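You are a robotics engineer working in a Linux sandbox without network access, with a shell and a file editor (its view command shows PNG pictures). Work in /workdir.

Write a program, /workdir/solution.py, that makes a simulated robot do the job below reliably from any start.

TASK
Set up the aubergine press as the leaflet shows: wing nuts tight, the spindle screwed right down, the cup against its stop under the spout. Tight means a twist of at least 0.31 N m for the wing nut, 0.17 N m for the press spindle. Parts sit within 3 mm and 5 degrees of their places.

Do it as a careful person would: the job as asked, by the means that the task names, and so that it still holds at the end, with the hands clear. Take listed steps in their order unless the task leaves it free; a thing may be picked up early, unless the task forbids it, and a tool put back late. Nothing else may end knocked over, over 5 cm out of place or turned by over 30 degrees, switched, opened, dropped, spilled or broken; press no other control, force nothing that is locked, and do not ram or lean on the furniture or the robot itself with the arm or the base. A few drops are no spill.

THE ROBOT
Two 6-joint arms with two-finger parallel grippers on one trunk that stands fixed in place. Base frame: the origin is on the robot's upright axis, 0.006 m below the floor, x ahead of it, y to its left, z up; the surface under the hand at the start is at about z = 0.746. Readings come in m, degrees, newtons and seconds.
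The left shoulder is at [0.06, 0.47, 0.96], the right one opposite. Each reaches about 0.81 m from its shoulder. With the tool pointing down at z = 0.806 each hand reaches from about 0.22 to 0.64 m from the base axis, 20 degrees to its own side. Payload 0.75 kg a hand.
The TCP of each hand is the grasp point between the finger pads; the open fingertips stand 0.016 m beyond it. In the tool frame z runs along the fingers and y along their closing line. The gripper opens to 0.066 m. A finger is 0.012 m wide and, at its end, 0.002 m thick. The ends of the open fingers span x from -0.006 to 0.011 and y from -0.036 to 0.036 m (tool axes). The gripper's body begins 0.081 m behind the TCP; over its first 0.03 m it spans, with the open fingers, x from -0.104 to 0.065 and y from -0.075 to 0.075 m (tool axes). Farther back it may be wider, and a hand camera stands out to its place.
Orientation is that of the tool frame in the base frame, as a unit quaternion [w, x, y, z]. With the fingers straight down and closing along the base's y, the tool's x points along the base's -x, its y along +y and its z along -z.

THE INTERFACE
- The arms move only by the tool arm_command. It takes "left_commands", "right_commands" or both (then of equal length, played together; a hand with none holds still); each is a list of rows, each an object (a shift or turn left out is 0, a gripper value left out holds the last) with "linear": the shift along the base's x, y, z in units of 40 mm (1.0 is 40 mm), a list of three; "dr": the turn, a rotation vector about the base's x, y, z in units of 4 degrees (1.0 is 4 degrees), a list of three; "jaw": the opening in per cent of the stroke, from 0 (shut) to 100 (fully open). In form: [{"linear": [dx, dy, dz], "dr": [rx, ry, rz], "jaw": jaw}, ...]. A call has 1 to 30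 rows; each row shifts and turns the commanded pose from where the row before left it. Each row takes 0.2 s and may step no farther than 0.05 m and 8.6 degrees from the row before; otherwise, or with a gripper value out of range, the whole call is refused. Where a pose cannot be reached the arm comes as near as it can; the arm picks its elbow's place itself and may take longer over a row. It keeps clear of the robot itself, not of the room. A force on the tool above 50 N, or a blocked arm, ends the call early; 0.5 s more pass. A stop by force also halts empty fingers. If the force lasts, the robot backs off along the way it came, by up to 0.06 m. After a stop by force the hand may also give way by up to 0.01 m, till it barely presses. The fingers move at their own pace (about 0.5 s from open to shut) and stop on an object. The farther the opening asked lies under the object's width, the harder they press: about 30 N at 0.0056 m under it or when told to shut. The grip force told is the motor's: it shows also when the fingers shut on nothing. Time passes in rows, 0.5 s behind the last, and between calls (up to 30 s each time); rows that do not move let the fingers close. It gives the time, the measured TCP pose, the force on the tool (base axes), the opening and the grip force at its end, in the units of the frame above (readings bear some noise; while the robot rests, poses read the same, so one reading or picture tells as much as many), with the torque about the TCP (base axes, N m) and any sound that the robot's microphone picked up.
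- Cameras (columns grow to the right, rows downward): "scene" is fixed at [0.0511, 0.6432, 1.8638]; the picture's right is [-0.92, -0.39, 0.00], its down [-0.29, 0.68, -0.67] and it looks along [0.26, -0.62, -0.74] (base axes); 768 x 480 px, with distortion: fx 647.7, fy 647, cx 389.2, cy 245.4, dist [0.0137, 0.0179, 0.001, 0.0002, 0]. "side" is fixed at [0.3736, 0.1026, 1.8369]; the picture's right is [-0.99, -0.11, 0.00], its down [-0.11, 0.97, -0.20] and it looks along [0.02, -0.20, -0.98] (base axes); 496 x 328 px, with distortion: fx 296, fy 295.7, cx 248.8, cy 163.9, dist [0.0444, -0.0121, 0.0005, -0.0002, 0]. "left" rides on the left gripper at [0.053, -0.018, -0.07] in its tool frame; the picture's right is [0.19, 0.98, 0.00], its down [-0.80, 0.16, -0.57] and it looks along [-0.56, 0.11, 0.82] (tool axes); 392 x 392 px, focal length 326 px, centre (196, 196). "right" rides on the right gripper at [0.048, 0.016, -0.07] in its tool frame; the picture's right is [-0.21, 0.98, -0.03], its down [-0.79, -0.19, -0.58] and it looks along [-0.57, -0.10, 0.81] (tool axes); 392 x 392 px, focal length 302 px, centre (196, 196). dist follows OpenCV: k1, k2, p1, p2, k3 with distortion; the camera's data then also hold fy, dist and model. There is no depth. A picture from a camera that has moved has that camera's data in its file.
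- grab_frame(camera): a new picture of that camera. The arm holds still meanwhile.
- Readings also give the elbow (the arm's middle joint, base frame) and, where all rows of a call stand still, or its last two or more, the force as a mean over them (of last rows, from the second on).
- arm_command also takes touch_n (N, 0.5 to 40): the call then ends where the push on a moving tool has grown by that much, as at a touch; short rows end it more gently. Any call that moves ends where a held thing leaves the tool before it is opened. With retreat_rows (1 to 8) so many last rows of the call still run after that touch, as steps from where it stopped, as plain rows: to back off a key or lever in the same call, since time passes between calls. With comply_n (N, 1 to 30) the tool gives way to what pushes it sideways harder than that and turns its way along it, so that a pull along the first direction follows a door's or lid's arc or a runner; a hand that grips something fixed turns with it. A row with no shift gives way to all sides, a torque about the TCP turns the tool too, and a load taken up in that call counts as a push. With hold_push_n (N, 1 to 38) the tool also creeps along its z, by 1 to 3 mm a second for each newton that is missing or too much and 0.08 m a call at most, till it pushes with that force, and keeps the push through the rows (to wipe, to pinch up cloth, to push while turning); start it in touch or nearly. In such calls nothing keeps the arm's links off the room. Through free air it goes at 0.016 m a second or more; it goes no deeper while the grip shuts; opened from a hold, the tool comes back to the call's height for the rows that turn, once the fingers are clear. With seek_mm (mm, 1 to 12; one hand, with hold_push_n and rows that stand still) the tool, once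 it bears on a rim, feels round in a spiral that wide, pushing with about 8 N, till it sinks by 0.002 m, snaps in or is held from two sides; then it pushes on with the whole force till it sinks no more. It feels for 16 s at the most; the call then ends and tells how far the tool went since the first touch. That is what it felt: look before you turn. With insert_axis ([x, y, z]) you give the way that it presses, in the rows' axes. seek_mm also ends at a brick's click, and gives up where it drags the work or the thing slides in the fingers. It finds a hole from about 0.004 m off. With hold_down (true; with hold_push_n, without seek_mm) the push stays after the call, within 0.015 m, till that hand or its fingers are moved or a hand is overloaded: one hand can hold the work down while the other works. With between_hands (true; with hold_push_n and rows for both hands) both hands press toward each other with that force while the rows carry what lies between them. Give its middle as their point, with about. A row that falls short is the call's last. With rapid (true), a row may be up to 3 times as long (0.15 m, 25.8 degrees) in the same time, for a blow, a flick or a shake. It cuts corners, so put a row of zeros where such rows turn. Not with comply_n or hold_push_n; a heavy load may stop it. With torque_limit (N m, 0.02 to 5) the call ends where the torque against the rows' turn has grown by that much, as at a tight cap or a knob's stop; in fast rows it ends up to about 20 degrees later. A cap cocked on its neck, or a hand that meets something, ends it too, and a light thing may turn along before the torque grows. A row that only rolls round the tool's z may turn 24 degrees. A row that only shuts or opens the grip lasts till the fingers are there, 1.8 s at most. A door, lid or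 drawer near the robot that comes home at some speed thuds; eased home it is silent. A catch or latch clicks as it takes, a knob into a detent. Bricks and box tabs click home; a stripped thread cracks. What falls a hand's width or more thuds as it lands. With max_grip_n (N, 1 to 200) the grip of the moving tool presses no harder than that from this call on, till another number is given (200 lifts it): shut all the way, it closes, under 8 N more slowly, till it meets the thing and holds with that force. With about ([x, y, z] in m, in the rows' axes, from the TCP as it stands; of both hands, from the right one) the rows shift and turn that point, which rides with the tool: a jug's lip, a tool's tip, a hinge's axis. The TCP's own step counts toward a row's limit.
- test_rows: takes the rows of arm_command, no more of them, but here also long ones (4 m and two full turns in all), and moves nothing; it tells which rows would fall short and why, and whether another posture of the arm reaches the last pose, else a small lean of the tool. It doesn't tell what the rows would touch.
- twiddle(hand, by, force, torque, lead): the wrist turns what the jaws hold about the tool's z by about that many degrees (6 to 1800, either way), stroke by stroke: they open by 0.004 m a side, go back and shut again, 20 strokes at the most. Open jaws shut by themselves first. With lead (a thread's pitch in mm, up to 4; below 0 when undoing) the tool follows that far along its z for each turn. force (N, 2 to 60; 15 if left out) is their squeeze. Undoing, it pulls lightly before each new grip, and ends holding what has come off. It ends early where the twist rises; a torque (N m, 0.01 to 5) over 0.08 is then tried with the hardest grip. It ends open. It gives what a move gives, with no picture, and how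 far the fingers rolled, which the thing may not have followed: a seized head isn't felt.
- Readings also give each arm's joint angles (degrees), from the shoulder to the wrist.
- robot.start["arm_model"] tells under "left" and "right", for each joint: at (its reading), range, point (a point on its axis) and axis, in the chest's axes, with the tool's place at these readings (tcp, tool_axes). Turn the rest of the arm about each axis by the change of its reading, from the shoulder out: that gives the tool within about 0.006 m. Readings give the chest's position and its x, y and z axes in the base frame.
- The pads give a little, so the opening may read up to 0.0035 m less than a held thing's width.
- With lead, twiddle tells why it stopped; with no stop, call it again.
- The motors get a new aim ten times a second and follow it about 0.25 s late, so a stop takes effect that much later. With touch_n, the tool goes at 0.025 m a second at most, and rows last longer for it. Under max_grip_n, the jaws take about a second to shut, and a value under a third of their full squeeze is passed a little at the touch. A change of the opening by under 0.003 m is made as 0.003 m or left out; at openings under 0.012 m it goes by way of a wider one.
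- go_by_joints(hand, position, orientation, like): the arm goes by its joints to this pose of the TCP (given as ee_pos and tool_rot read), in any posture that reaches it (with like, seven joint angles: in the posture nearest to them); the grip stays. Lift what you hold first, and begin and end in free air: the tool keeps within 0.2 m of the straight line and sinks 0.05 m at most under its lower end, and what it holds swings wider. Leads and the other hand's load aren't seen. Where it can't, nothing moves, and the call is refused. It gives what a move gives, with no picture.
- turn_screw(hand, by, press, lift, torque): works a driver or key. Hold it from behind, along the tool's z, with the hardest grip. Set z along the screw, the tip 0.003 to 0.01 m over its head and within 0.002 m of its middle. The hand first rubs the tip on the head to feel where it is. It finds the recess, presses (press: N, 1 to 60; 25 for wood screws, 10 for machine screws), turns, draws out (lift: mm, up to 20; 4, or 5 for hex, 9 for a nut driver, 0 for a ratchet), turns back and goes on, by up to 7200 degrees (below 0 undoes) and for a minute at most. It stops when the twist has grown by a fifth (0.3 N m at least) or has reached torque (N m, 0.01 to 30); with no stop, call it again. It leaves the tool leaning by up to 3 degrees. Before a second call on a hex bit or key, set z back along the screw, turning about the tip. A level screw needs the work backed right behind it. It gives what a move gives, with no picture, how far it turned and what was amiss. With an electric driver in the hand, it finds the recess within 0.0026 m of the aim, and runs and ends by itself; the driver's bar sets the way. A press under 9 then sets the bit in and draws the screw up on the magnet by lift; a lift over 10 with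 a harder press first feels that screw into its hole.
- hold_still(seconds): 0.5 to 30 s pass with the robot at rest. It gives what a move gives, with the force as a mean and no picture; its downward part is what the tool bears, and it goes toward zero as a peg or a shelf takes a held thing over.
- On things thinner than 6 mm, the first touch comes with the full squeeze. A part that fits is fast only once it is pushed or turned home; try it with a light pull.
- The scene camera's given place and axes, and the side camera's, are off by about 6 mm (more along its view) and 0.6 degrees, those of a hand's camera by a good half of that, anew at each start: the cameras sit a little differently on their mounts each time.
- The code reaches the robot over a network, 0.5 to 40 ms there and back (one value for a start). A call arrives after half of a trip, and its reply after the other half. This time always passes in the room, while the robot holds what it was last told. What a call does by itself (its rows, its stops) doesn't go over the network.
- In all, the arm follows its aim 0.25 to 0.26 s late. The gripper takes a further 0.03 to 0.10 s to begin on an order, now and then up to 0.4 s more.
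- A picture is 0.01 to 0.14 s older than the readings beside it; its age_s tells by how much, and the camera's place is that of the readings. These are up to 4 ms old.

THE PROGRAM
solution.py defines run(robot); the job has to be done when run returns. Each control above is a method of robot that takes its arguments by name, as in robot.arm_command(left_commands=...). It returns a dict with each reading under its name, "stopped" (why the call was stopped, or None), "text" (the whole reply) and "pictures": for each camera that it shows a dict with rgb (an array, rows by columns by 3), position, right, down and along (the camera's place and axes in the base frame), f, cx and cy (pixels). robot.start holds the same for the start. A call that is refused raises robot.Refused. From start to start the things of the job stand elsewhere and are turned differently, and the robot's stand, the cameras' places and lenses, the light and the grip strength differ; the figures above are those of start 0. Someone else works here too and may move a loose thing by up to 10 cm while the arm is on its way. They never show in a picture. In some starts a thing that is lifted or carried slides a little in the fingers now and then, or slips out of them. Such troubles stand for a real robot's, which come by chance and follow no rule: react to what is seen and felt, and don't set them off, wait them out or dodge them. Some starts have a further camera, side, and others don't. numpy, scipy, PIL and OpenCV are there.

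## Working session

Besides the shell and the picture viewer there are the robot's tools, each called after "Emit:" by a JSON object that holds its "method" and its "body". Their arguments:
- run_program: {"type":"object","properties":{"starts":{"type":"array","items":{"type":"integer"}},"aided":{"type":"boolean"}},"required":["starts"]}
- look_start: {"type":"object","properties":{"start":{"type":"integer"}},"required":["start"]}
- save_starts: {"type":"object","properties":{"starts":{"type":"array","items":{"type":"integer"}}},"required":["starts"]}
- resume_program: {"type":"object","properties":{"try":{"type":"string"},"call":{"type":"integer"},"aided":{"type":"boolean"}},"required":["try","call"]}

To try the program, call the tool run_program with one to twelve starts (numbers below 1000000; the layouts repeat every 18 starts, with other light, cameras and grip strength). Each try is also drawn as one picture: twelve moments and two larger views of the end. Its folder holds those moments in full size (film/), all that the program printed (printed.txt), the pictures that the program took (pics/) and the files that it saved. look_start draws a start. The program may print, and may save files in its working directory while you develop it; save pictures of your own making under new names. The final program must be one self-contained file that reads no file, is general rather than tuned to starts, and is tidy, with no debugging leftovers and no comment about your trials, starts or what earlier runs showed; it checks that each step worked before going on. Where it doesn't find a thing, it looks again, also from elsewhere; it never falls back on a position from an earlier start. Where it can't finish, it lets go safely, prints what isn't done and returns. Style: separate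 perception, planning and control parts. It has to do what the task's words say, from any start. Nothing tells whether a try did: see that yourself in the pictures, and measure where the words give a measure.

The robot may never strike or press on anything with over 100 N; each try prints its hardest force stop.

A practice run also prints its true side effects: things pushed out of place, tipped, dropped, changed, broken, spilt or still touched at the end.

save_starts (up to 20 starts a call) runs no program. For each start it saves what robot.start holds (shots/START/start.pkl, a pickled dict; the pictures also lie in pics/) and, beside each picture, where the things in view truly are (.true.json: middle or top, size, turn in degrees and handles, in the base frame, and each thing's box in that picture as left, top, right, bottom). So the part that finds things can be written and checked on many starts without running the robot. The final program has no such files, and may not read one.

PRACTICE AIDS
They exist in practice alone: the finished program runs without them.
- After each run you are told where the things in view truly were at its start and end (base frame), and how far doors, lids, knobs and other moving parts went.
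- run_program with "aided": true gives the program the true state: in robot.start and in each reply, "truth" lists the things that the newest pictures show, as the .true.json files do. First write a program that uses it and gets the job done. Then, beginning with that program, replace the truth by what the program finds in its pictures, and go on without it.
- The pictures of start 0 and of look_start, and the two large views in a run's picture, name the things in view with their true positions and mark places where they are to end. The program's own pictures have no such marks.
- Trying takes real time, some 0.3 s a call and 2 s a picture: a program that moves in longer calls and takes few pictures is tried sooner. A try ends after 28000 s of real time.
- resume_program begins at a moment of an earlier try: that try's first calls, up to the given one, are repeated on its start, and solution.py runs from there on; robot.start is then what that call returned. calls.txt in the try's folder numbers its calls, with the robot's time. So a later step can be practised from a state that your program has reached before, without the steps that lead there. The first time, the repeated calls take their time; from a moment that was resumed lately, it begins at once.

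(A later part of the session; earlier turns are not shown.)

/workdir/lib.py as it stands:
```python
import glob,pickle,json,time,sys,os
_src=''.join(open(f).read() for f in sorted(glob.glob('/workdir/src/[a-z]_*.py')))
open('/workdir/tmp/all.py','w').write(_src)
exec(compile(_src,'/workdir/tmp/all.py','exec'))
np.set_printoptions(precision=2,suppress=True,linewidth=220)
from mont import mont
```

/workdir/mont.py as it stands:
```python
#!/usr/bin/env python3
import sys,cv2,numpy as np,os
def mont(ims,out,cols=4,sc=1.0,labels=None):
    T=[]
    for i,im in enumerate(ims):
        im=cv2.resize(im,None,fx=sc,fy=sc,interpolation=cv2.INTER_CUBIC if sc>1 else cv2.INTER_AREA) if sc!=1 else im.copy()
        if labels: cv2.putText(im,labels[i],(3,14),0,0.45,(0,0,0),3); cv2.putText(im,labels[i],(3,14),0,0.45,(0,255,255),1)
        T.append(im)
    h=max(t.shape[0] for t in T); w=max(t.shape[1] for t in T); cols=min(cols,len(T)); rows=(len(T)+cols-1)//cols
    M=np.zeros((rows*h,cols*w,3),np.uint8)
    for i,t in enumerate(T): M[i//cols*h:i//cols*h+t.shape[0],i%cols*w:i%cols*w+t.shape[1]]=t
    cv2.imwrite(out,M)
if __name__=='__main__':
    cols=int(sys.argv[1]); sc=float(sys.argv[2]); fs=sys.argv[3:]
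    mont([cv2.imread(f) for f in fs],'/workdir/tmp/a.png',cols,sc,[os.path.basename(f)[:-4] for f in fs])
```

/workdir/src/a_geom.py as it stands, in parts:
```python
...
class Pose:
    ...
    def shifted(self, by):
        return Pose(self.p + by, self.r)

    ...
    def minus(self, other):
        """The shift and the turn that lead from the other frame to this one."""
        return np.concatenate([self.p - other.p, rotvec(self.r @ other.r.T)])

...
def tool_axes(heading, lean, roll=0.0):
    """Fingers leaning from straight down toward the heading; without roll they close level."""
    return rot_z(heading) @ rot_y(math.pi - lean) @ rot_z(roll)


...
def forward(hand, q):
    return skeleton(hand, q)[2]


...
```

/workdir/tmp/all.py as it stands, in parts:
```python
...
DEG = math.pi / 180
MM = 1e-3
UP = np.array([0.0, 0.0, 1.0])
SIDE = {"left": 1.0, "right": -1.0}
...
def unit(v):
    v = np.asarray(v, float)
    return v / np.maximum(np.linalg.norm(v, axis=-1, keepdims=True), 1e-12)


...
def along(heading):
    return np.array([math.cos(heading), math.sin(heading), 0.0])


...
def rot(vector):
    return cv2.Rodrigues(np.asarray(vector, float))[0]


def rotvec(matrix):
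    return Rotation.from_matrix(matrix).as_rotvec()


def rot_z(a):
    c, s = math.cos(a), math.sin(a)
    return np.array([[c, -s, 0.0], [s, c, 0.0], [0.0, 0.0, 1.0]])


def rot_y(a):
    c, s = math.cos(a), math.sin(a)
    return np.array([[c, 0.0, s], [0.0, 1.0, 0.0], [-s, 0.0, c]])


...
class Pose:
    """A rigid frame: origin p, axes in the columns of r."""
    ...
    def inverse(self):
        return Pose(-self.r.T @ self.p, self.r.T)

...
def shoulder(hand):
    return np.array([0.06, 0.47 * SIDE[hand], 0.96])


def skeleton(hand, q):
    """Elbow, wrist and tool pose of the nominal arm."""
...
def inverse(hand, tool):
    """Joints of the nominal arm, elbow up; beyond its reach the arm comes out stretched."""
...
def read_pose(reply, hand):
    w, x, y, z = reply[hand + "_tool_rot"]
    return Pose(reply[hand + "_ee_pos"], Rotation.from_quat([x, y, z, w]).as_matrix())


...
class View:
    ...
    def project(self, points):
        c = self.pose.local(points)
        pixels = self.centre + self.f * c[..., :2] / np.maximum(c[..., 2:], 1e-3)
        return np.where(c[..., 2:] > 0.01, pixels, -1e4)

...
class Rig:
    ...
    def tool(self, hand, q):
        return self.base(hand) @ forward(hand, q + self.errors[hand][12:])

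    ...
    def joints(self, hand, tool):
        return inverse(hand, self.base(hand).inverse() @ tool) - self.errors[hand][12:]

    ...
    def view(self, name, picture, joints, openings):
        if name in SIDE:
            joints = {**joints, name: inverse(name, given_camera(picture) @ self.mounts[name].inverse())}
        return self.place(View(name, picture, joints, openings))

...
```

```bash
cd /workdir && cat > tmp/sysid2.py <<'EOF'
import sys; sys.path.insert(0,'/workdir')
from lib import *
import matplotlib
EOF
python3 tmp/sysid2.py; cat > plot.py <<'EOF'
import numpy as np,cv2
from mont import mont
COL=[(200,60,0),(0,0,220),(0,150,0),(0,140,255),(160,0,160),(120,120,0),(0,0,0),(130,130,130)]
def plot(series,title='',w=460,h=300,line=False,yl=None):
    im=np.full((h,w,3),255,np.uint8)
    X=np.concatenate([np.ravel(s[0]) for s in series]);Y=np.concatenate([np.ravel(s[1]) for s in series])
    x0,x1=X.min(),X.max()+1e-9; y0,y1=yl or (Y.min(),Y.max()+1e-9)
    fx=lambda x:(40+(np.asarray(x)-x0)/(x1-x0)*(w-50)).astype(int); fy=lambda y:(h-20-(np.asarray(y)-y0)/(y1-y0)*(h-40)).astype(int)
    def ticks(a,b):
        s=10**np.floor(np.log10((b-a)/4)); s*= 5 if (b-a)/s>20 else 2 if (b-a)/s>9 else 1
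        return np.arange(np.ceil(a/s)*s,b,s)
    for t in ticks(x0,x1): cv2.line(im,(int(fx(t)),20),(int(fx(t)),h-20),(225,225,225)); cv2.putText(im,'%g'%round(t,5),(int(fx(t))-10,h-5),0,0.35,(0,0,0))
    for t in ticks(y0,y1): cv2.line(im,(40,int(fy(t))),(w-10,int(fy(t))),(225,225,225)); cv2.putText(im,'%g'%round(t,5),(2,int(fy(t))+3),0,0.35,(0,0,0))
    for k,(x,y) in enumerate(series):
        P=np.c_[fx(x),fy(y)].astype(np.int32)
        if line: cv2.polylines(im,[P],False,COL[k%8],1,cv2.LINE_AA)
        for p in P: cv2.circle(im,tuple(map(int,p)),2,COL[k%8],-1)
    cv2.putText(im,title,(45,13),0,0.45,(0,0,0)); return im
EOF
cat > tmp/sysid2.py <<'EOF'
import sys; sys.path.insert(0,'/workdir')
from lib import *
from plot import plot
D={j:[] for j in range(6)}
for s in (0,1,2,7):
    st,log=pickle.load(open(f'runs/004_start{s}/log.pkl','rb'))
    for h in SIDE:
        prev=None;R=[]
        for n,k,r,cmd in log:
            if n!='arm_command' or h+'_commands' not in k: continue
            qc=inverse(h,Pose(*cmd[h])); q=inverse(h,read_pose(r,h))
            if prev is not None:
                el,wr,t=skeleton(h,q); u=along(-SIDE[h]*q[0]); com=wr+0.1*t.r[:,2]
                ax4=unit(np.cross(wr-el,t.r[:,2]))
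                load=[(com-shoulder(h))@u,(com-shoulder(h))@u,(com-el)@u,-SIDE[h]*np.cross(t.r[:,2],-UP)@unit(wr-el),np.cross(t.r[:,2],-UP)@ax4,-SIDE[h]*np.cross(-t.r[:,0],-UP)@t.r[:,2]]
                R.append((q-prev,q-qc,load))
            prev=q
        R=np.array(R)
        for j in range(6):
            m=abs(R[:,0,j])>2*DEG; D[j].append((R[m,2,j],R[m,1,j]/DEG,R[m,0,j]>0))
    if s==0: print(r['text']); print({k:v for k,v in r.items() if k not in('text','pictures','truth')})
I=[]
for j in range(6):
    x,y,d=map(np.concatenate,zip(*D[j])); I.append(plot([(x[d],y[d]),(x[~d],y[~d])],'j%d blue=+'%j))
for j in (1,2,4): I.append(plot([d[:2] for d in D[j]],'j%d per arm'%j))
mont(I,'tmp/a.png',3)
EOF
python3 tmp/sysid2.py
```

```text
clock: 309.8
left_ee_pos: [0.284, 0.6242, 1.0863]
left_tool_rot: [-0.008, -0.301, 0.954, -0.006]
left_force: [9.8, 5.3, 2.6]
left_mean force: [9.79, 5.38, 3.8]
left_ft_torque: [0.22, -0.21, 0.05]
left_opening: 0.066
left_gripper_force: 0.1
left_joint angles: [-34.8, -15.6, 0.0, 101.6, 0.4, 95.2, 0.1]
left_elbow: [0.041, 0.4569, 1.265]
right_ee_pos: [0.2826, -0.6208, 1.079]
right_tool_rot: [-0.008, 0.301, 0.954, 0.005]
right_force: [5.6, -1.1, -1.2]
right_mean force: [7.69, -3.77, 1.75]
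right_ft_torque: [-0.28, -0.23, -0.05]
right_opening: 0.066
right_gripper_force: 0.1
right_joint angles: [-34.4, -16.4, 0.0, 103.7, 0.3, 93.7, 0.6]
right_elbow: [0.0371, -0.4549, 1.265]
right joints allow a turn about the tool's z of: [170.0, -170.0]
chest position: [0.0001, -0.0001, 0.96]
chest axes: [[1.0, 0.0, 0.0], [0.0, 1.0, 0.0], [0.0, 0.0, 1.0]]
{'stopped': None, 'clock': 309.8, 'left_ee_pos': [0.284, 0.6242, 1.0863], 'left_tool_rot': [-0.008, -0.301, 0.954, -0.006], 'left_force': [9.8, 5.3, 2.6], 'left_mean force': [9.79, 5.38, 3.8], 'left_ft_torque': [0.22, -0.21, 0.05], 'left_opening': 0.066, 'left_gripper_force': 0.1, 'left_joint angles': [-34.8, -15.6, 0.0, 101.6, 0.4, 95.2, 0.1], 'left_elbow': [0.041, 0.4569, 1.265], 'right_ee_pos': [0.2826, -0.6208, 1.079], 'right_tool_rot': [-0.008, 0.301, 0.954, 0.005], 'right_force': [5.6, -1.1, -1.2], 'right_mean force': [7.69, -3.77, 1.75], 'right_ft_torque': [-0.28, -0.23, -0.05], 'right_opening': 0.066, 'right_gripper_force': 0.1, 'right_joint angles': [-34.4, -16.4, 0.0, 103.7, 0.3, 93.7, 0.6], 'right_elbow': [0.0371, -0.4549, 1.265], "right joints allow a turn about the tool's z of": [170.0, -170.0], 'chest position': [0.0001, -0.0001, 0.96], 'chest axes': [[1.0, 0.0, 0.0], [0.0, 1.0, 0.0], [0.0, 0.0, 1.0]]}Traceback (most recent call last):
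  File "/workdir/tmp/sysid2.py", line 3, in <module>
    import matplotlib
ModuleNotFoundError: No module named 'matplotlib'
```

View /workdir/tmp/a.png

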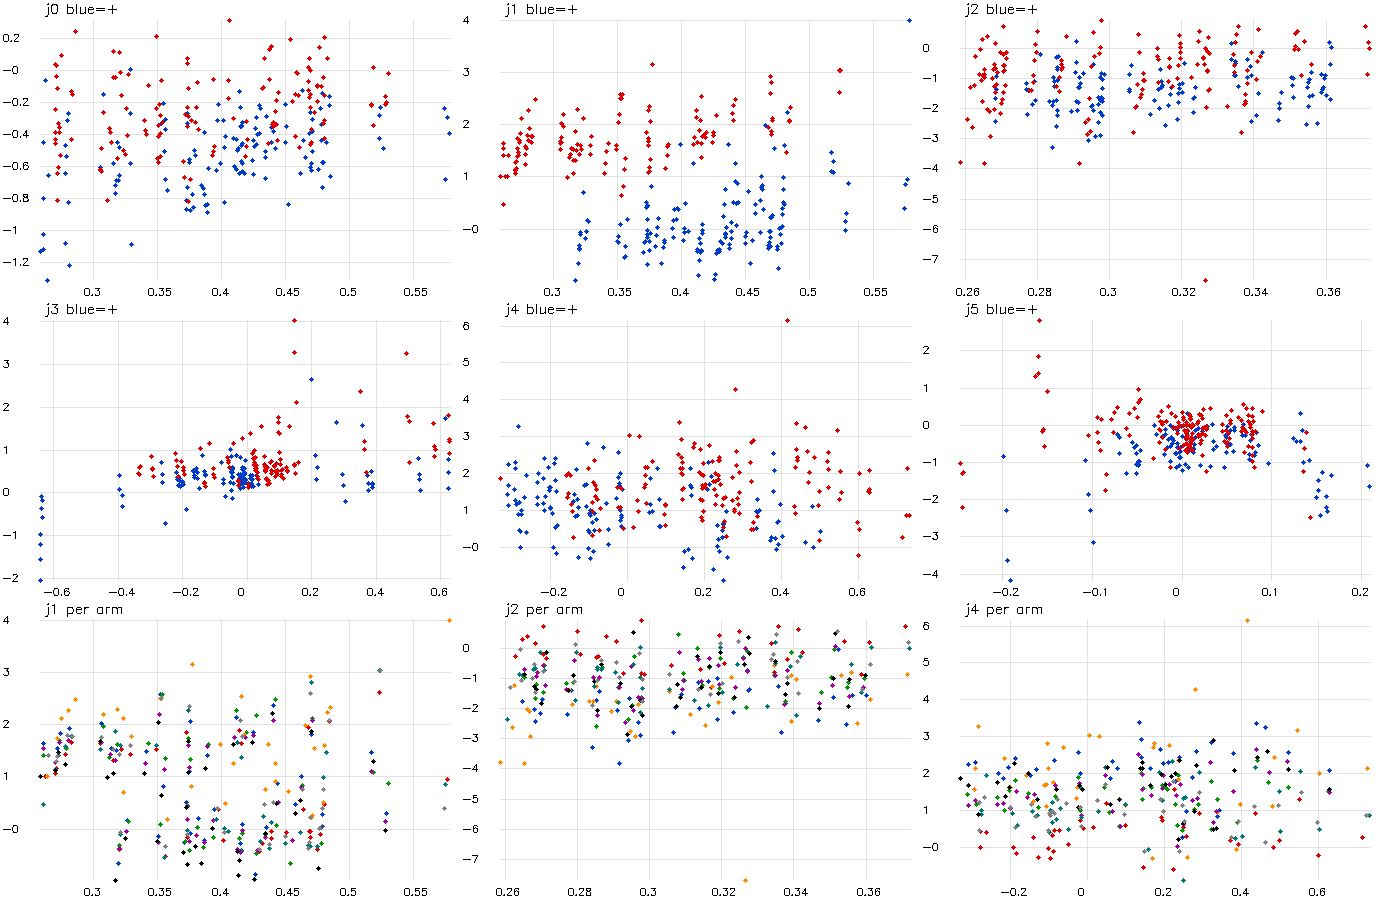

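```bash
cd /workdir && cat > tmp/sysid2.py <<'EOF'
import sys; sys.path.insert(0,'/workdir')
from lib import *
from plot import plot
D={j:[] for j in range(6)}
for s in (0,1,2,7):
    st,log=pickle.load(open(f'runs/004_start{s}/log.pkl','rb'))
    for h in SIDE:
        prev=None;R=[];C=[]
        for n,k,r,cmd in log:
            if n!='arm_command' or h+'_commands' not in k: continue
            q=inverse(h,read_pose(r,h))
            if prev is not None and h+'_mean force' in r:
                el,wr,t=skeleton(h,q); u=along(-SIDE[h]*q[0]); com=wr+0.1*t.r[:,2]
                ax4=unit(np.cross(wr-el,t.r[:,2]))
                load=[(com-shoulder(h))@u,(com-shoulder(h))@u,(com-el)@u,-SIDE[h]*np.cross(t.r[:,2],-UP)@unit(wr-el),np.cross(t.r[:,2],-UP)@ax4,-SIDE[h]*np.cross(-t.r[:,0],-UP)@t.r[:,2]]
                R.append((q-prev,q,load)); C.append(Pose(*cmd[h]))
            prev=q
        R=np.array(R); M=abs(R[:,0])>2*DEG
        def E(x): return (R[:,1]-np.array([inverse(h,Pose(c.p+x[:3]*MM,c.r@rot(x[3:]*DEG))) for c in C]))/DEG
        def res(x,pr=False):
            e=E(x);o=[]
            for j in range(6):
                m=M[:,j]; sg=np.sign(R[m,0,j]); B=np.c_[sg,R[m,2,j]*(j>0)]; c=np.linalg.lstsq(B,e[m,j])[0]; o.append(e[m,j]-B@c)
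                if pr: print('  ',c,'%.2f'%o[-1].std(),end='')
            return np.concatenate(o)
        x=least_squares(res,np.zeros(6),loss='soft_l1',f_scale=0.15).x
        p0=read_pose(st,h); print(s,h,x,'startrot',rotvec(rot_y(np.pi).T@p0.r)/DEG,'p',p0.p/MM+x[:3]); res(x,True); print()
        e=E(x)
        for j in range(6):
            m=M[:,j]; D[j].append((R[m,2,j],e[m,j],R[m,0,j]>0))
I=[]
for j in range(6):
    x,y,d=map(np.concatenate,zip(*D[j])); I.append(plot([(x[d],y[d]),(x[~d],y[~d])],'j%d blue=+'%j))
mont(I,'tmp/a.png',3)
EOF
python3 tmp/sysid2.py
```

```text
0 left [-0.43  2.28 11.91  0.57 -0.18  0.05] startrot [-0.8   0.46  0.11] p [ 289.77    0.28 1059.61]
   [-0.16  0.  ] 0.12   [-0.92  2.83] 0.17   [-0.37  0.53] 0.27   [-0.12  0.39] 0.17   [-0.12  0.45] 0.22   [-0.24  0.15] 0.24
0 right [-0.65 -0.01  4.16 -0.4  -0.37  0.  ] startrot [ 0.23  0.34 -0.11] p [ 295.95 -294.81 1136.76]
   [-0.16  0.  ] 0.13   [-0.94  2.63] 0.20   [-0.38  1.17] 0.30   [-0.12  0.44] 0.23   [-0.21  0.29] 0.23   [-0.19 -0.67] 0.22
1 left [ 0.04  0.77  8.81  0.39 -0.36 -0.01] startrot [-0.57  0.46  0.  ] p [ 331.14  127.67 1055.01]
   [-0.15  0.  ] 0.13   [-1.    2.61] 0.23   [-0.42  1.41] 0.35   [-0.13  0.34] 0.14   [-0.13  0.21] 0.25   [-0.13 -0.1 ] 0.20
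1 right [ 1.36  1.07  5.47 -0.86  0.78  0.09] startrot [-1.6   1.37  0.  ] p [ 305.56 -738.53 1040.77]
   [-0.1  0. ] 0.14   [-0.87  1.77] 0.21   [-0.47  1.82] 0.28   [-0.18 -0.14] 0.17   [-0.3   0.21] 0.21   [-0.21 -1.01] 0.25
2 left [ 0.21  1.76  7.86  0.4  -0.18  0.11] startrot [-0.57  0.46  0.  ] p [ 275.61   92.66 1086.36]
   [-0.14  0.  ] 0.11   [-0.87  2.33] 0.16   [-0.4   1.01] 0.22   [-0.14  0.32] 0.16   [-0.18  0.61] 0.19   [-0.25  0.98] 0.19
2 right [-0.64 -1.19  7.21 -0.57 -0.2  -0.14] startrot [ 0.57  0.34 -0.  ] p [ 267.26 -112.59 1111.61]
   [-0.2  0. ] 0.14   [-0.97  2.45] 0.27   [-0.38  0.95] 0.41   [-0.14  0.46] 0.19   [-0.29  0.13] 0.24   [-0.2   0.22] 0.22
7 left [-0.68  2.98 10.87  0.46 -0.38 -0.06] startrot [-0.69  0.34  0.  ] p [ 286.32   49.28 1103.07]
   [-0.16  0.  ] 0.13   [-0.87  2.61] 0.23   [-0.34  1.33] 0.32   [-0.1   0.59] 0.16   [-0.2   0.29] 0.23   [-0.21 -0.15] 0.20
7 right [-0.41  0.16  6.64 -0.4  -0.27 -0.03] startrot [ 0.34  0.57 -0.  ] p [ 342.29 -239.54 1103.64]
   [-0.18  0.  ] 0.15   [-1.04  2.56] 0.24   [-0.53  1.75] 0.31   [-0.1   0.48] 0.16   [-0.2  -0.08] 0.21   [-0.2  -0.66] 0.19
```

View /workdir/tmp/a.png

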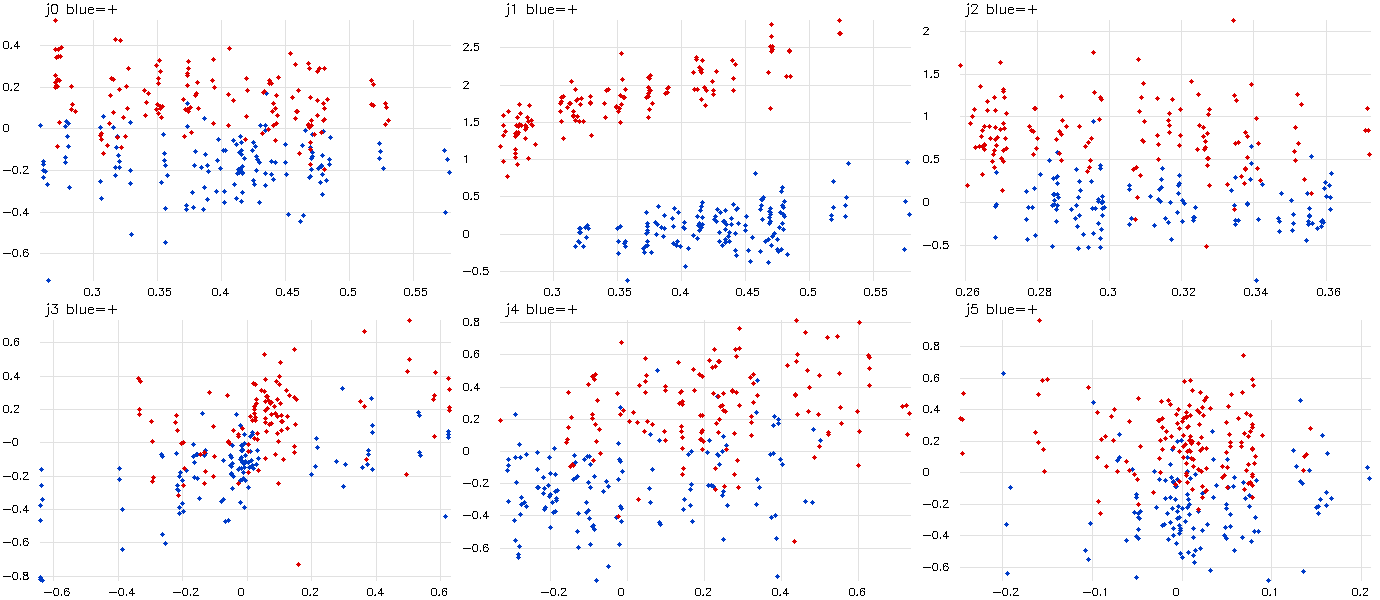

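```bash
cd /workdir && cat > exp/e3.py <<'EOF'
import pickle,time
np.set_printoptions(precision=4,suppress=True,linewidth=200)
def run(robot):
    log=[]
    cmd={h:read_pose(robot.start,h) for h in SIDE}
    def call(n,tag='',**k):
        r=getattr(robot,n)(**k); log.append((n,k,r,{h:(cmd[h].p.copy(),cmd[h].r.copy()) for h in cmd},tag))
        if r['stopped']: print(r['text'])
        return r
    def play(h,qs,still=0,tag=''):
        ps=[forward(h,q) for q in qs]; ps+=[ps[-1]]*still
        rows=[{'linear':(b.minus(a)[:3]/0.04).tolist(),'dr':(b.minus(a)[3:]/DEG/4).tolist()} for a,b in zip([cmd[h]]+ps,ps)]
        for i in range(0,len(rows),30):
            cmd[h]=ps[min(i+29,len(ps)-1)]
            r=call('arm_command',tag,**{h+'_commands':rows[i:i+30]})
        return r
    def goq(h,q):
        q0=inverse(h,cmd[h]); n=int(np.abs((q-q0)*[1,1,1,.7,.7,.7]).max()/(2.2*DEG))+1
        play(h,[q0+(q-q0)*(i+1)/n for i in range(n)],3)
    def go(h,p,hd,ln,rl=0): goq(h,inverse(h,Pose(p,tool_axes(hd*DEG,ln*DEG,rl*DEG))))
    def park(h): go(h,shoulder(h)+[0.22,0.15*SIDE[h],0.12],35*SIDE[h],0)
    def jaw(h,v): call('arm_command',**{h+'_commands':[{'jaw':v}]})
    try:
        for h in SIDE:
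            x,y,z,w=Rotation.from_matrix(cmd[h].r).as_quat(); cmd[h]=cmd[h].shifted(0.02*UP)
            r=call('go_by_joints',hand=h,position=cmd[h].p.tolist(),orientation=[w,x,y,z]); print(r['text'],cmd[h].p)
        for h in SIDE: park(h)
        h='right'; go(h,[0.55,-0.1,1.05],55,45)
        q=inverse(h,cmd[h])
        for d,n,k in ((1,30,1),(-1,45,1),(1,45,1),(-1,20,3),(1,20,3)):
            for i in range(n):
                q=q+d*k*np.array([0.04,0.12,-0.08,0.05,0.05,0.05])*DEG; play(h,[q],0,'step')
            for i in range(3): play(h,[q],3,'step')
        if abs(robot.start['left_ee_pos'][0]-0.2902)>0.001: return
        park('right')
        for a,b in (('right','left'),('left','right')):
            s=SIDE[a]
            go(a,[0.33,0.08*s,1.06],-90*s,0)
            for eye,hd,ln in (([0.30,-0.10*s,1.06],80,55),([0.40,-0.07*s,1.12],115,35),([0.2,-0.08*s,1.04],55,62)):
                go(b,eye,hd*s,ln)
                for hh in (-90,-135,-180,-135,-45,0,45,90) if a=='right' else (-90,-180,0):
                    go(a,[0.33,0.08*s,1.06],hh*s,0); call('grab_frame',camera=b)
                    if hh in (-90,90):
                        jaw(a,0); call('grab_frame',camera=b); jaw(a,100)
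                go(a,[0.33,0.08*s,1.06],-90*s,0)
            park(b)
            for v in (100,70,40,20,0): jaw(a,v); call('grab_frame',camera=a)
            jaw(a,100); park(a)
    finally:
        pickle.dump((robot.start,log),open('log.pkl','wb'))
EOF
cat > tmp/t.py <<'EOF'
import sys; sys.path.insert(0,'/workdir')
from lib import *
for a,b in (('right','left'),):
    s=SIDE[a]
    for eye,hd,ln in (([0.30,-0.10*s,1.06],80,55),([0.40,-0.07*s,1.12],115,35),([0.2,-0.08*s,1.04],55,62)): print(inverse(b,Pose(eye,tool_axes(hd*s*DEG,ln*DEG)))/DEG)
    for hh in (-90,-135,-180,-135,-45,0,45,90): print(inverse(a,Pose([0.33,0.08*s,1.06],tool_axes(hh*s*DEG,0)))/DEG)
print(inverse('right',Pose([0.55,-0.1,1.05],tool_axes(55*DEG,45*DEG)))/DEG)
EOF
python3 tmp/t.py; cat src/a_geom.py exp/e3.py > solution.py
```

```text
[ 44.63  -9.04 116.73  54.07  35.84 -70.36]
[ 37.33  30.67  40.72  34.5   98.36 -69.35]
[ 81.01 -15.15 131.13 -79.12  23.22  91.09]
[ 55.3   24.57  55.55   0.    99.88 -34.7 ]
[ 55.3   24.57  55.55   0.    99.88 -79.7 ]
[  55.3    24.57   55.55    0.     99.88 -124.7 ]
[ 55.3   24.57  55.55   0.    99.88 -79.7 ]
[55.3  24.57 55.55 -0.   99.88 10.3 ]
[55.3  24.57 55.55 -0.   99.88 55.3 ]
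[ 55.3   24.57  55.55  -0.    99.88 100.3 ]
[ 55.3   24.57  55.55  -0.    99.88 145.3 ]
[ 31.87  25.31  67.49  22.38  46.84 -32.53]
```

Emit:
{"method": "run_program", "body": {"starts": [0,1], "aided": true}}

```text
start 0: the program crashed; ended at 0 s after 1 calls; force stops 0; side effects: none; picture: runs/005_start0/film.png
truly, at the start (base frame, m): press basket middle [0.42, 0.106, 0.787], turned -104.0 degrees; wooden plunger middle [0.544, 0.041, 0.769], turned -104.0 degrees; spacer tube middle [0.493, -0.374, 0.858], turned -11.0 degrees; spacer tube middle [0.516, -0.437, 0.858], turned 5.0 degrees; crossbar middle [0.285, -0.41, 0.756], turned -109.0 degrees; drip cup middle [0.663, 0.167, 0.767], turned -133.0 degrees; wing nut middle [0.497, 0.165, 0.758], turned -104.0 degrees; wing nut middle [0.646, 0.079, 0.758], turned -132.0 degrees; press spindle middle [0.585, -0.49, 0.8], turned -133.0 degrees
truly, at the end (base frame, m): press basket middle [0.42, 0.106, 0.787], turned -104.0 degrees; wooden plunger middle [0.544, 0.041, 0.769], turned -104.0 degrees; spacer tube middle [0.493, -0.374, 0.858], turned -11.0 degrees; spacer tube middle [0.516, -0.437, 0.858], turned 5.0 degrees; crossbar middle [0.285, -0.41, 0.756], turned -109.0 degrees; drip cup middle [0.663, 0.167, 0.767], turned -133.0 degrees; wing nut middle [0.497, 0.165, 0.758], turned -104.0 degrees; wing nut middle [0.646, 0.079, 0.758], turned -132.0 degrees; press spindle middle [0.585, -0.49, 0.8], turned -133.0 degrees
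Traceback (most recent call last):
  File "solution.py", line 191, in run
    r=call('go_by_joints',hand=h,position=cmd[h].p.tolist(),orientation=[w,x,y,z]); print(r['text'],cmd[h].p)
  File "solution.py", line 172, in call
    r=getattr(robot,n)(**k); log.append((n,k,r,{h:(cmd[h].p.copy(),cmd[h].r.copy()) for h in cmd},tag))
Refused: it found no way there; nothing moved

start 1: the program ran to its end; ended at 162 s after 182 calls; force stops 0; side effects: none; picture: runs/005_start1/film.png
truly, at the start (base frame, m): press basket middle [0.434, 0.27, 0.787], turned -88.0 degrees; wooden plunger middle [0.599, 0.257, 0.771], turned -132.0 degrees; spacer tube middle [0.595, -0.256, 0.854], turned -71.0 degrees; spacer tube middle [0.608, -0.285, 0.854], turned -45.0 degrees; crossbar middle [0.411, -0.335, 0.758], turned -99.0 degrees; drip cup middle [0.698, 0.388, 0.768], turned -85.0 degrees; wing nut middle [0.534, 0.389, 0.76], turned -93.0 degrees; wing nut middle [0.414, 0.369, 0.76], turned -86.0 degrees; press spindle middle [0.558, -0.359, 0.799], turned -144.0 degrees
truly, at the end (base frame, m): press basket middle [0.434, 0.27, 0.787], turned -88.0 degrees; wooden plunger middle [0.599, 0.257, 0.771], turned -132.0 degrees; spacer tube middle [0.595, -0.256, 0.854], turned -71.0 degrees; spacer tube middle [0.608, -0.285, 0.854], turned -45.0 degrees; crossbar middle [0.411, -0.335, 0.758], turned -99.0 degrees; drip cup middle [0.698, 0.388, 0.768], turned -85.0 degrees; wing nut middle [0.534, 0.389, 0.76], turned -93.0 degrees; wing nut middle [0.414, 0.369, 0.76], turned -86.0 degrees; press spindle middle [0.558, -0.359, 0.799], turned -144.0 degrees; peg block middle [0.587, -0.31, 0.775], turned -121.0 degrees; press leaflet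 middle [0.878, -0.083, 0.89], turned -91.0 degrees
clock: 0.8
left_ee_pos: [0.3304, 0.1281, 1.0605]
left_tool_rot: [-0.008, 0.0, 1.0, 0.011]
left_force: [-10.8, 13.4, -7.0]
left_ft_torque: [-0.2, -0.14, 0.0]
left_opening: 0.0661
left_gripper_force: 0.2
left_joint angles: [51.7, 16.6, 0.0, 67.7, 0.0, 97.3, 51.6]
left_elbow: [0.1491, 0.3579, 1.2302]
right_ee_pos: [0.3042, -0.7396, 1.0353]
right_tool_rot: [-0.012, 0.0, 1.0, 0.014]
right_force: [0.2, -0.5, 0.1]
right_ft_torque: [0.17, 0.04, 0.01]
right_opening: 0.0661
right_gripper_force: 0.0
right_joint angles: [-47.8, 2.4, 0.0, 91.9, 0.0, 87.8, -47.8]
right_elbow: [0.1079, -0.5229, 1.2571]
chest position: [-0.0001, -0.0001, 0.9599]
chest axes: [[1.0, 0.0, 0.0], [0.0, 1.0, 0.0], [0.0, 0.0, 1.0]] [0.3311 0.1269 1.0662]
clock: 1.6
left_ee_pos: [0.3303, 0.128, 1.0613]
left_tool_rot: [-0.009, 0.0, 1.0, 0.012]
left_force: [-10.2, 13.5, -8.5]
left_ft_torque: [-0.21, -0.2, 0.03]
left_opening: 0.0661
left_gripper_force: 0.1
left_joint angles: [51.7, 16.7, 0.0, 67.5, 0.0, 97.5, 51.6]
left_elbow: [0.1491, 0.3579, 1.2302]
right_ee_pos: [0.3028, -0.7381, 1.0492]
right_tool_rot: [-0.017, 0.0, 1.0, 0.019]
right_force: [-7.6, 8.4, -7.3]
right_ft_torque: [-0.21, -0.33, 0.03]
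right_opening: 0.0661
right_gripper_force: 0.0
right_joint angles: [-47.8, 2.4, 0.0, 89.2, 0.0, 91.3, -47.8]
right_elbow: [0.1079, -0.5229, 1.2571]
chest position: [-0.0001, -0.0001, 0.9599]
chest axes: [[1.0, 0.0, 0.0], [0.0, 1.0, 0.0], [0.0, 0.0, 1.0]] [ 0.3042 -0.7396  1.0553]
```

```bash
cd /workdir && python3 - <<'EOF'
s=open('exp/e3.py').read()
s=s.replace("        for h in SIDE:\n            x,y,z,w","        for h in SIDE: park(h)\n        for h in SIDE:\n            x,y,z,w")
open('exp/e3.py','w').write(s)
EOF
cat src/a_geom.py exp/e3.py > solution.py
cat > tmp/steps.py <<'EOF'
import sys; sys.path.insert(0,'/workdir')
from lib import *
from plot import plot
st,log=pickle.load(open(sys.argv[1]+'/log.pkl','rb')); h='right'
L=[l for l in log if l[4]=='step']
C=np.array([inverse(h,Pose(*l[3][h])) for l in L])/DEG; Q=np.array([inverse(h,read_pose(l[2],h)) for l in L])/DEG
R=np.array([np.delete(l[2][h+'_joint angles'],2) for l in L]); n=np.arange(len(L))
mont([plot([(n,C[:,j]-C[0,j]),(n,Q[:,j]-C[0,j]),(n,R[:,j]-C[0,j])],'j%d'%j,620,360,True) for j in range(6)],'tmp/a.png',3)
EOF
python3 tmp/steps.py runs/005_start1
```

```text
(no output)
```

View /workdir/tmp/a.png

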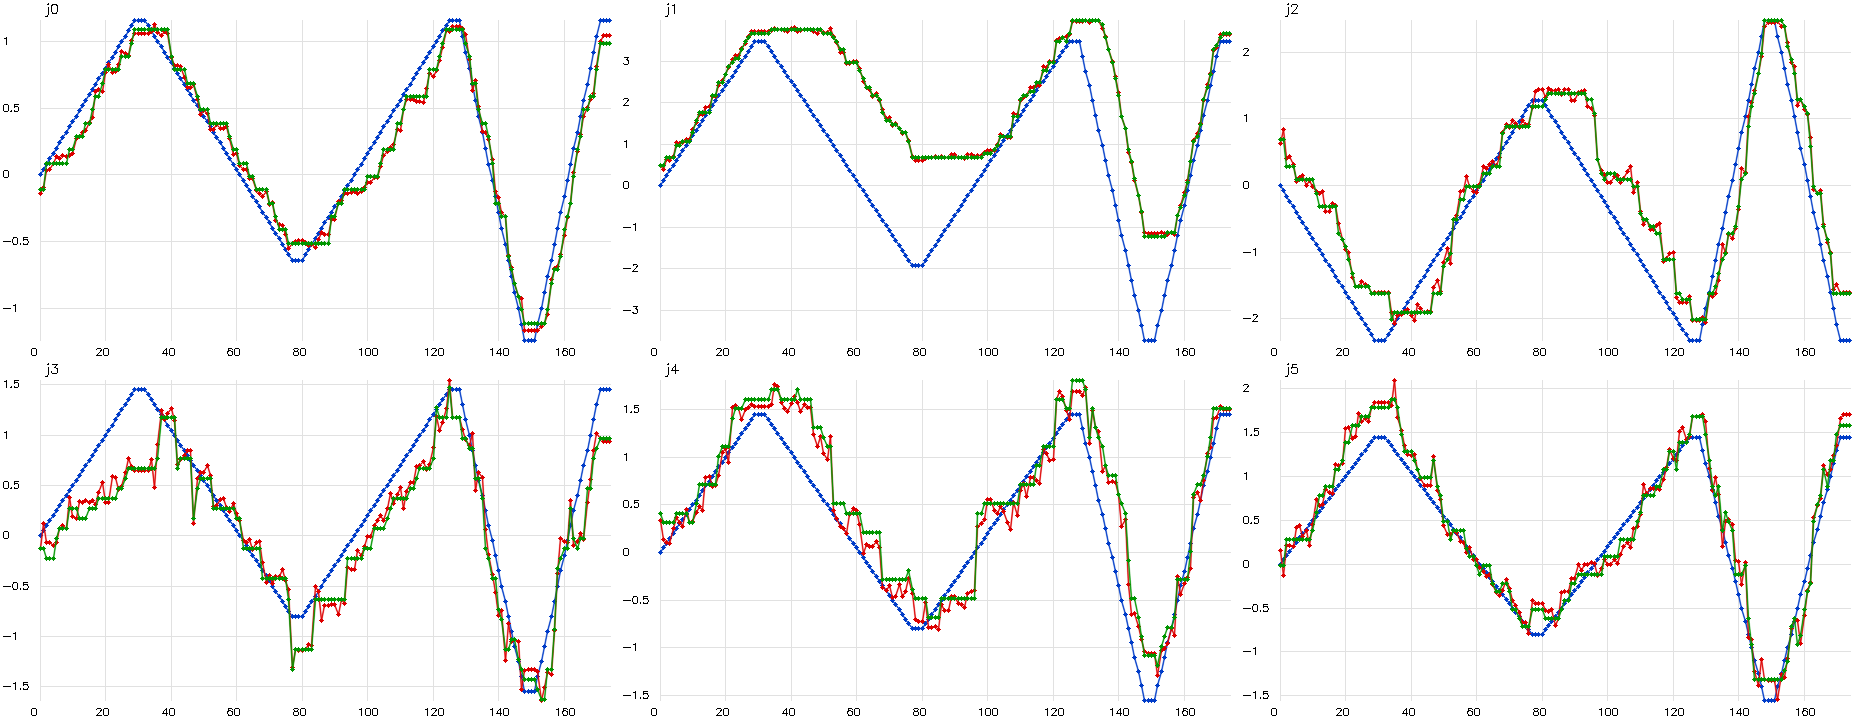

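Emit:
{"method": "run_program", "body": {"starts": [0], "aided": true}}

```text
start 0: the program ran to its end; ended at 570 s after 353 calls; force stops 0; side effects: none; picture: runs/006_start0/film.png
truly, at the start (base frame, m): press basket middle [0.42, 0.106, 0.787], turned -104.0 degrees; wooden plunger middle [0.544, 0.041, 0.769], turned -104.0 degrees; spacer tube middle [0.493, -0.374, 0.858], turned -11.0 degrees; spacer tube middle [0.516, -0.437, 0.858], turned 5.0 degrees; crossbar middle [0.285, -0.41, 0.756], turned -109.0 degrees; drip cup middle [0.663, 0.167, 0.767], turned -133.0 degrees; wing nut middle [0.497, 0.165, 0.758], turned -104.0 degrees; wing nut middle [0.646, 0.079, 0.758], turned -132.0 degrees; press spindle middle [0.585, -0.49, 0.8], turned -133.0 degrees
truly, at the end (base frame, m): press basket middle [0.42, 0.106, 0.787], turned -104.0 degrees; wooden plunger middle [0.544, 0.041, 0.769], turned -104.0 degrees; spacer tube middle [0.493, -0.374, 0.858], turned -11.0 degrees; spacer tube middle [0.516, -0.437, 0.858], turned 5.0 degrees; crossbar middle [0.285, -0.41, 0.756], turned -109.0 degrees; drip cup middle [0.663, 0.167, 0.767], turned -133.0 degrees; wing nut middle [0.497, 0.165, 0.758], turned -104.0 degrees; wing nut middle [0.646, 0.079, 0.758], turned -132.0 degrees; press spindle middle [0.585, -0.49, 0.8], turned -133.0 degrees; peg block middle [0.542, -0.447, 0.774], turned -46.0 degrees
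clock: 19.8
left_ee_pos: [0.2804, 0.6208, 1.0908]
left_tool_rot: [-0.015, -0.301, 0.954, -0.005]
left_force: [-1.9, 1.1, -8.0]
left_ft_torque: [0.13, -0.27, -0.03]
left_opening: 0.066
left_gripper_force: 0.0
left_joint angles: [-34.5, -16.0, 0.0, 101.2, 0.2, 96.7, 0.4]
left_elbow: [0.0392, 0.4551, 1.2647]
right_ee_pos: [0.2815, -0.6211, 1.0776]
right_tool_rot: [-0.005, 0.297, 0.955, 0.006]
right_force: [10.9, -4.5, 6.5]
right_ft_torque: [0.2, 0.33, -0.03]
right_opening: 0.066
right_gripper_force: 0.2
right_joint angles: [-34.7, -16.6, 0.0, 104.2, 0.5, 93.3, -0.1]
right_elbow: [0.0359, -0.454, 1.2651]
chest position: [0.0001, -0.0001, 0.96]
chest axes: [[1.0, 0.0, 0.0], [0.0, 1.0, 0.0], [0.0, 0.0, 1.0]] [0.28 0.62 1.1 ]
clock: 20.6
left_ee_pos: [0.2804, 0.6208, 1.0912]
left_tool_rot: [-0.015, -0.3, 0.954, -0.006]
left_force: [-2.5, -0.6, -7.9]
left_ft_torque: [0.14, -0.32, -0.05]
left_opening: 0.066
left_gripper_force: 0.0
left_joint angles: [-34.5, -16.0, 0.0, 101.1, 0.1, 96.8, 0.5]
left_elbow: [0.0392, 0.4551, 1.2647]
right_ee_pos: [0.2799, -0.6204, 1.0932]
right_tool_rot: [-0.008, 0.301, 0.954, 0.004]
right_force: [-5.2, 2.5, -7.9]
right_ft_torque: [-0.16, -0.34, 0.03]
right_opening: 0.066
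right_gripper_force: 0.0
right_joint angles: [-34.5, -16.6, 0.0, 101.2, 0.2, 96.5, 0.5]
right_elbow: [0.0359, -0.454, 1.2651]
chest position: [0.0001, -0.0001, 0.96]
chest axes: [[1.0, 0.0, 0.0], [0.0, 1.0, 0.0], [0.0, 0.0, 1.0]] [ 0.28 -0.62  1.1 ]
```

```bash
cd /workdir && cat > tmp/steps.py <<'EOF'
import sys; sys.path.insert(0,'/workdir')
from lib import *
from plot import plot
h='right'; E=[];X=[];T=[]
for d in sys.argv[1:]:
    st,log=pickle.load(open(d+'/log.pkl','rb'))
    L=[l for l in log if l[4]=='step']
    C=np.array([inverse(h,Pose(*l[3][h])) for l in L])/DEG
    R=np.array([np.delete(l[2][h+'_joint angles'],2) for l in L]); n=np.arange(len(L)); E.append(R-C)
    W=rot_z(C[0,0]*DEG)
    x=np.array([read_pose(l[2],h).minus(Pose(*l[3][h])) for l in L]); X.append(np.c_[x[:,:3]@W/MM,x[:,3:]@W/DEG])
mont([plot([(n,e[:,j]) for e in E],'j%d'%j,620,260,True) for j in range(6)]+[plot([(n,e[:,j]) for e in X],'cart%d'%j,620,260,True) for j in range(6)],'tmp/a.png',3)
EOF
python3 tmp/steps.py runs/005_start1 runs/006_start0
```

```text
(no output)
```

View /workdir/tmp/a.png

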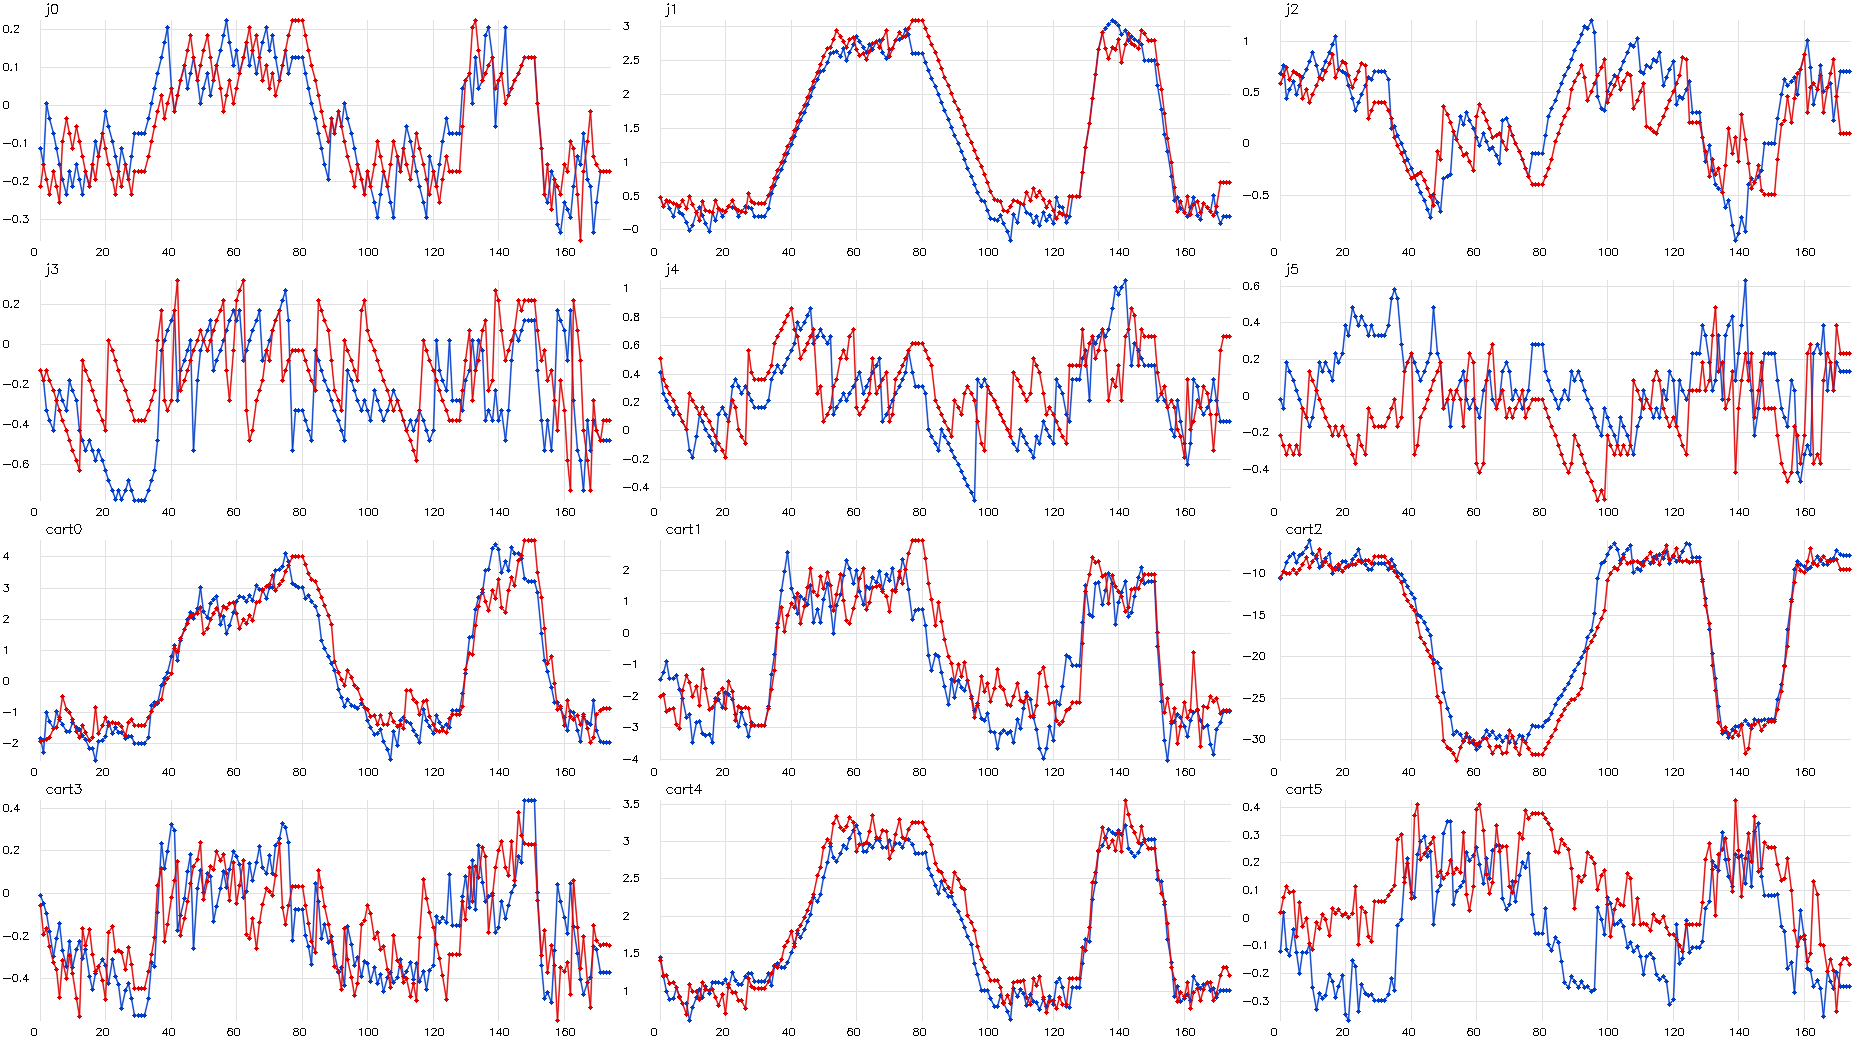

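```bash
cd /workdir && cat >> tmp/measure.py <<'EOF'
def logviews(rig,d):
    st,log=pickle.load(open(d+'/log.pkl','rb')); last=st; V=[]
    for l in log:
        r=l[2]
        if 'left_ee_pos' in r: last=r
        if l[0]=='grab_frame':
            for n,p in r['pictures'].items():
                V.append(rig.view(n,p,{h:inverse(h,read_pose(last,h)) for h in SIDE},{h:last[h+'_opening'] for h in SIDE}))
    return V
EOF
cat > tmp/m2.py <<'EOF'
from measure import *
rig,views,truth=pickle.load(open('tmp/cal0.pkl','rb'))
V=logviews(rig,'runs/006_start0'); print(len(V))
ims=[];lab=[]
for i in (0,1,2,3,6,8,9,10,13,20,21,23):
    v=V[i]; im=cv2.resize((255*(v.rgb[...,::-1]/255.)**0.6).astype(np.uint8),None,fx=1.2,fy=1.2,interpolation=cv2.INTER_CUBIC)
    for h in SIDE:
        T=rig.tool(h,v.joints[h]); o=v.openings[h]/2
        for p in v.project(T@np.array([[x,s*o,0.016] for x in (-.006,.006) for s in (-1,1)]+[[0,0,0]])): cv2.circle(im,tuple(((p+.5)*1.2-.5).round().astype(int)),2,(0,255,0),-1)
    ims.append(im[::-1,::-1].copy()); lab.append(str(i))
mont(ims,'tmp/a.png',4,1,lab)
EOF
python3 tmp/m2.py
```

```text
52
```

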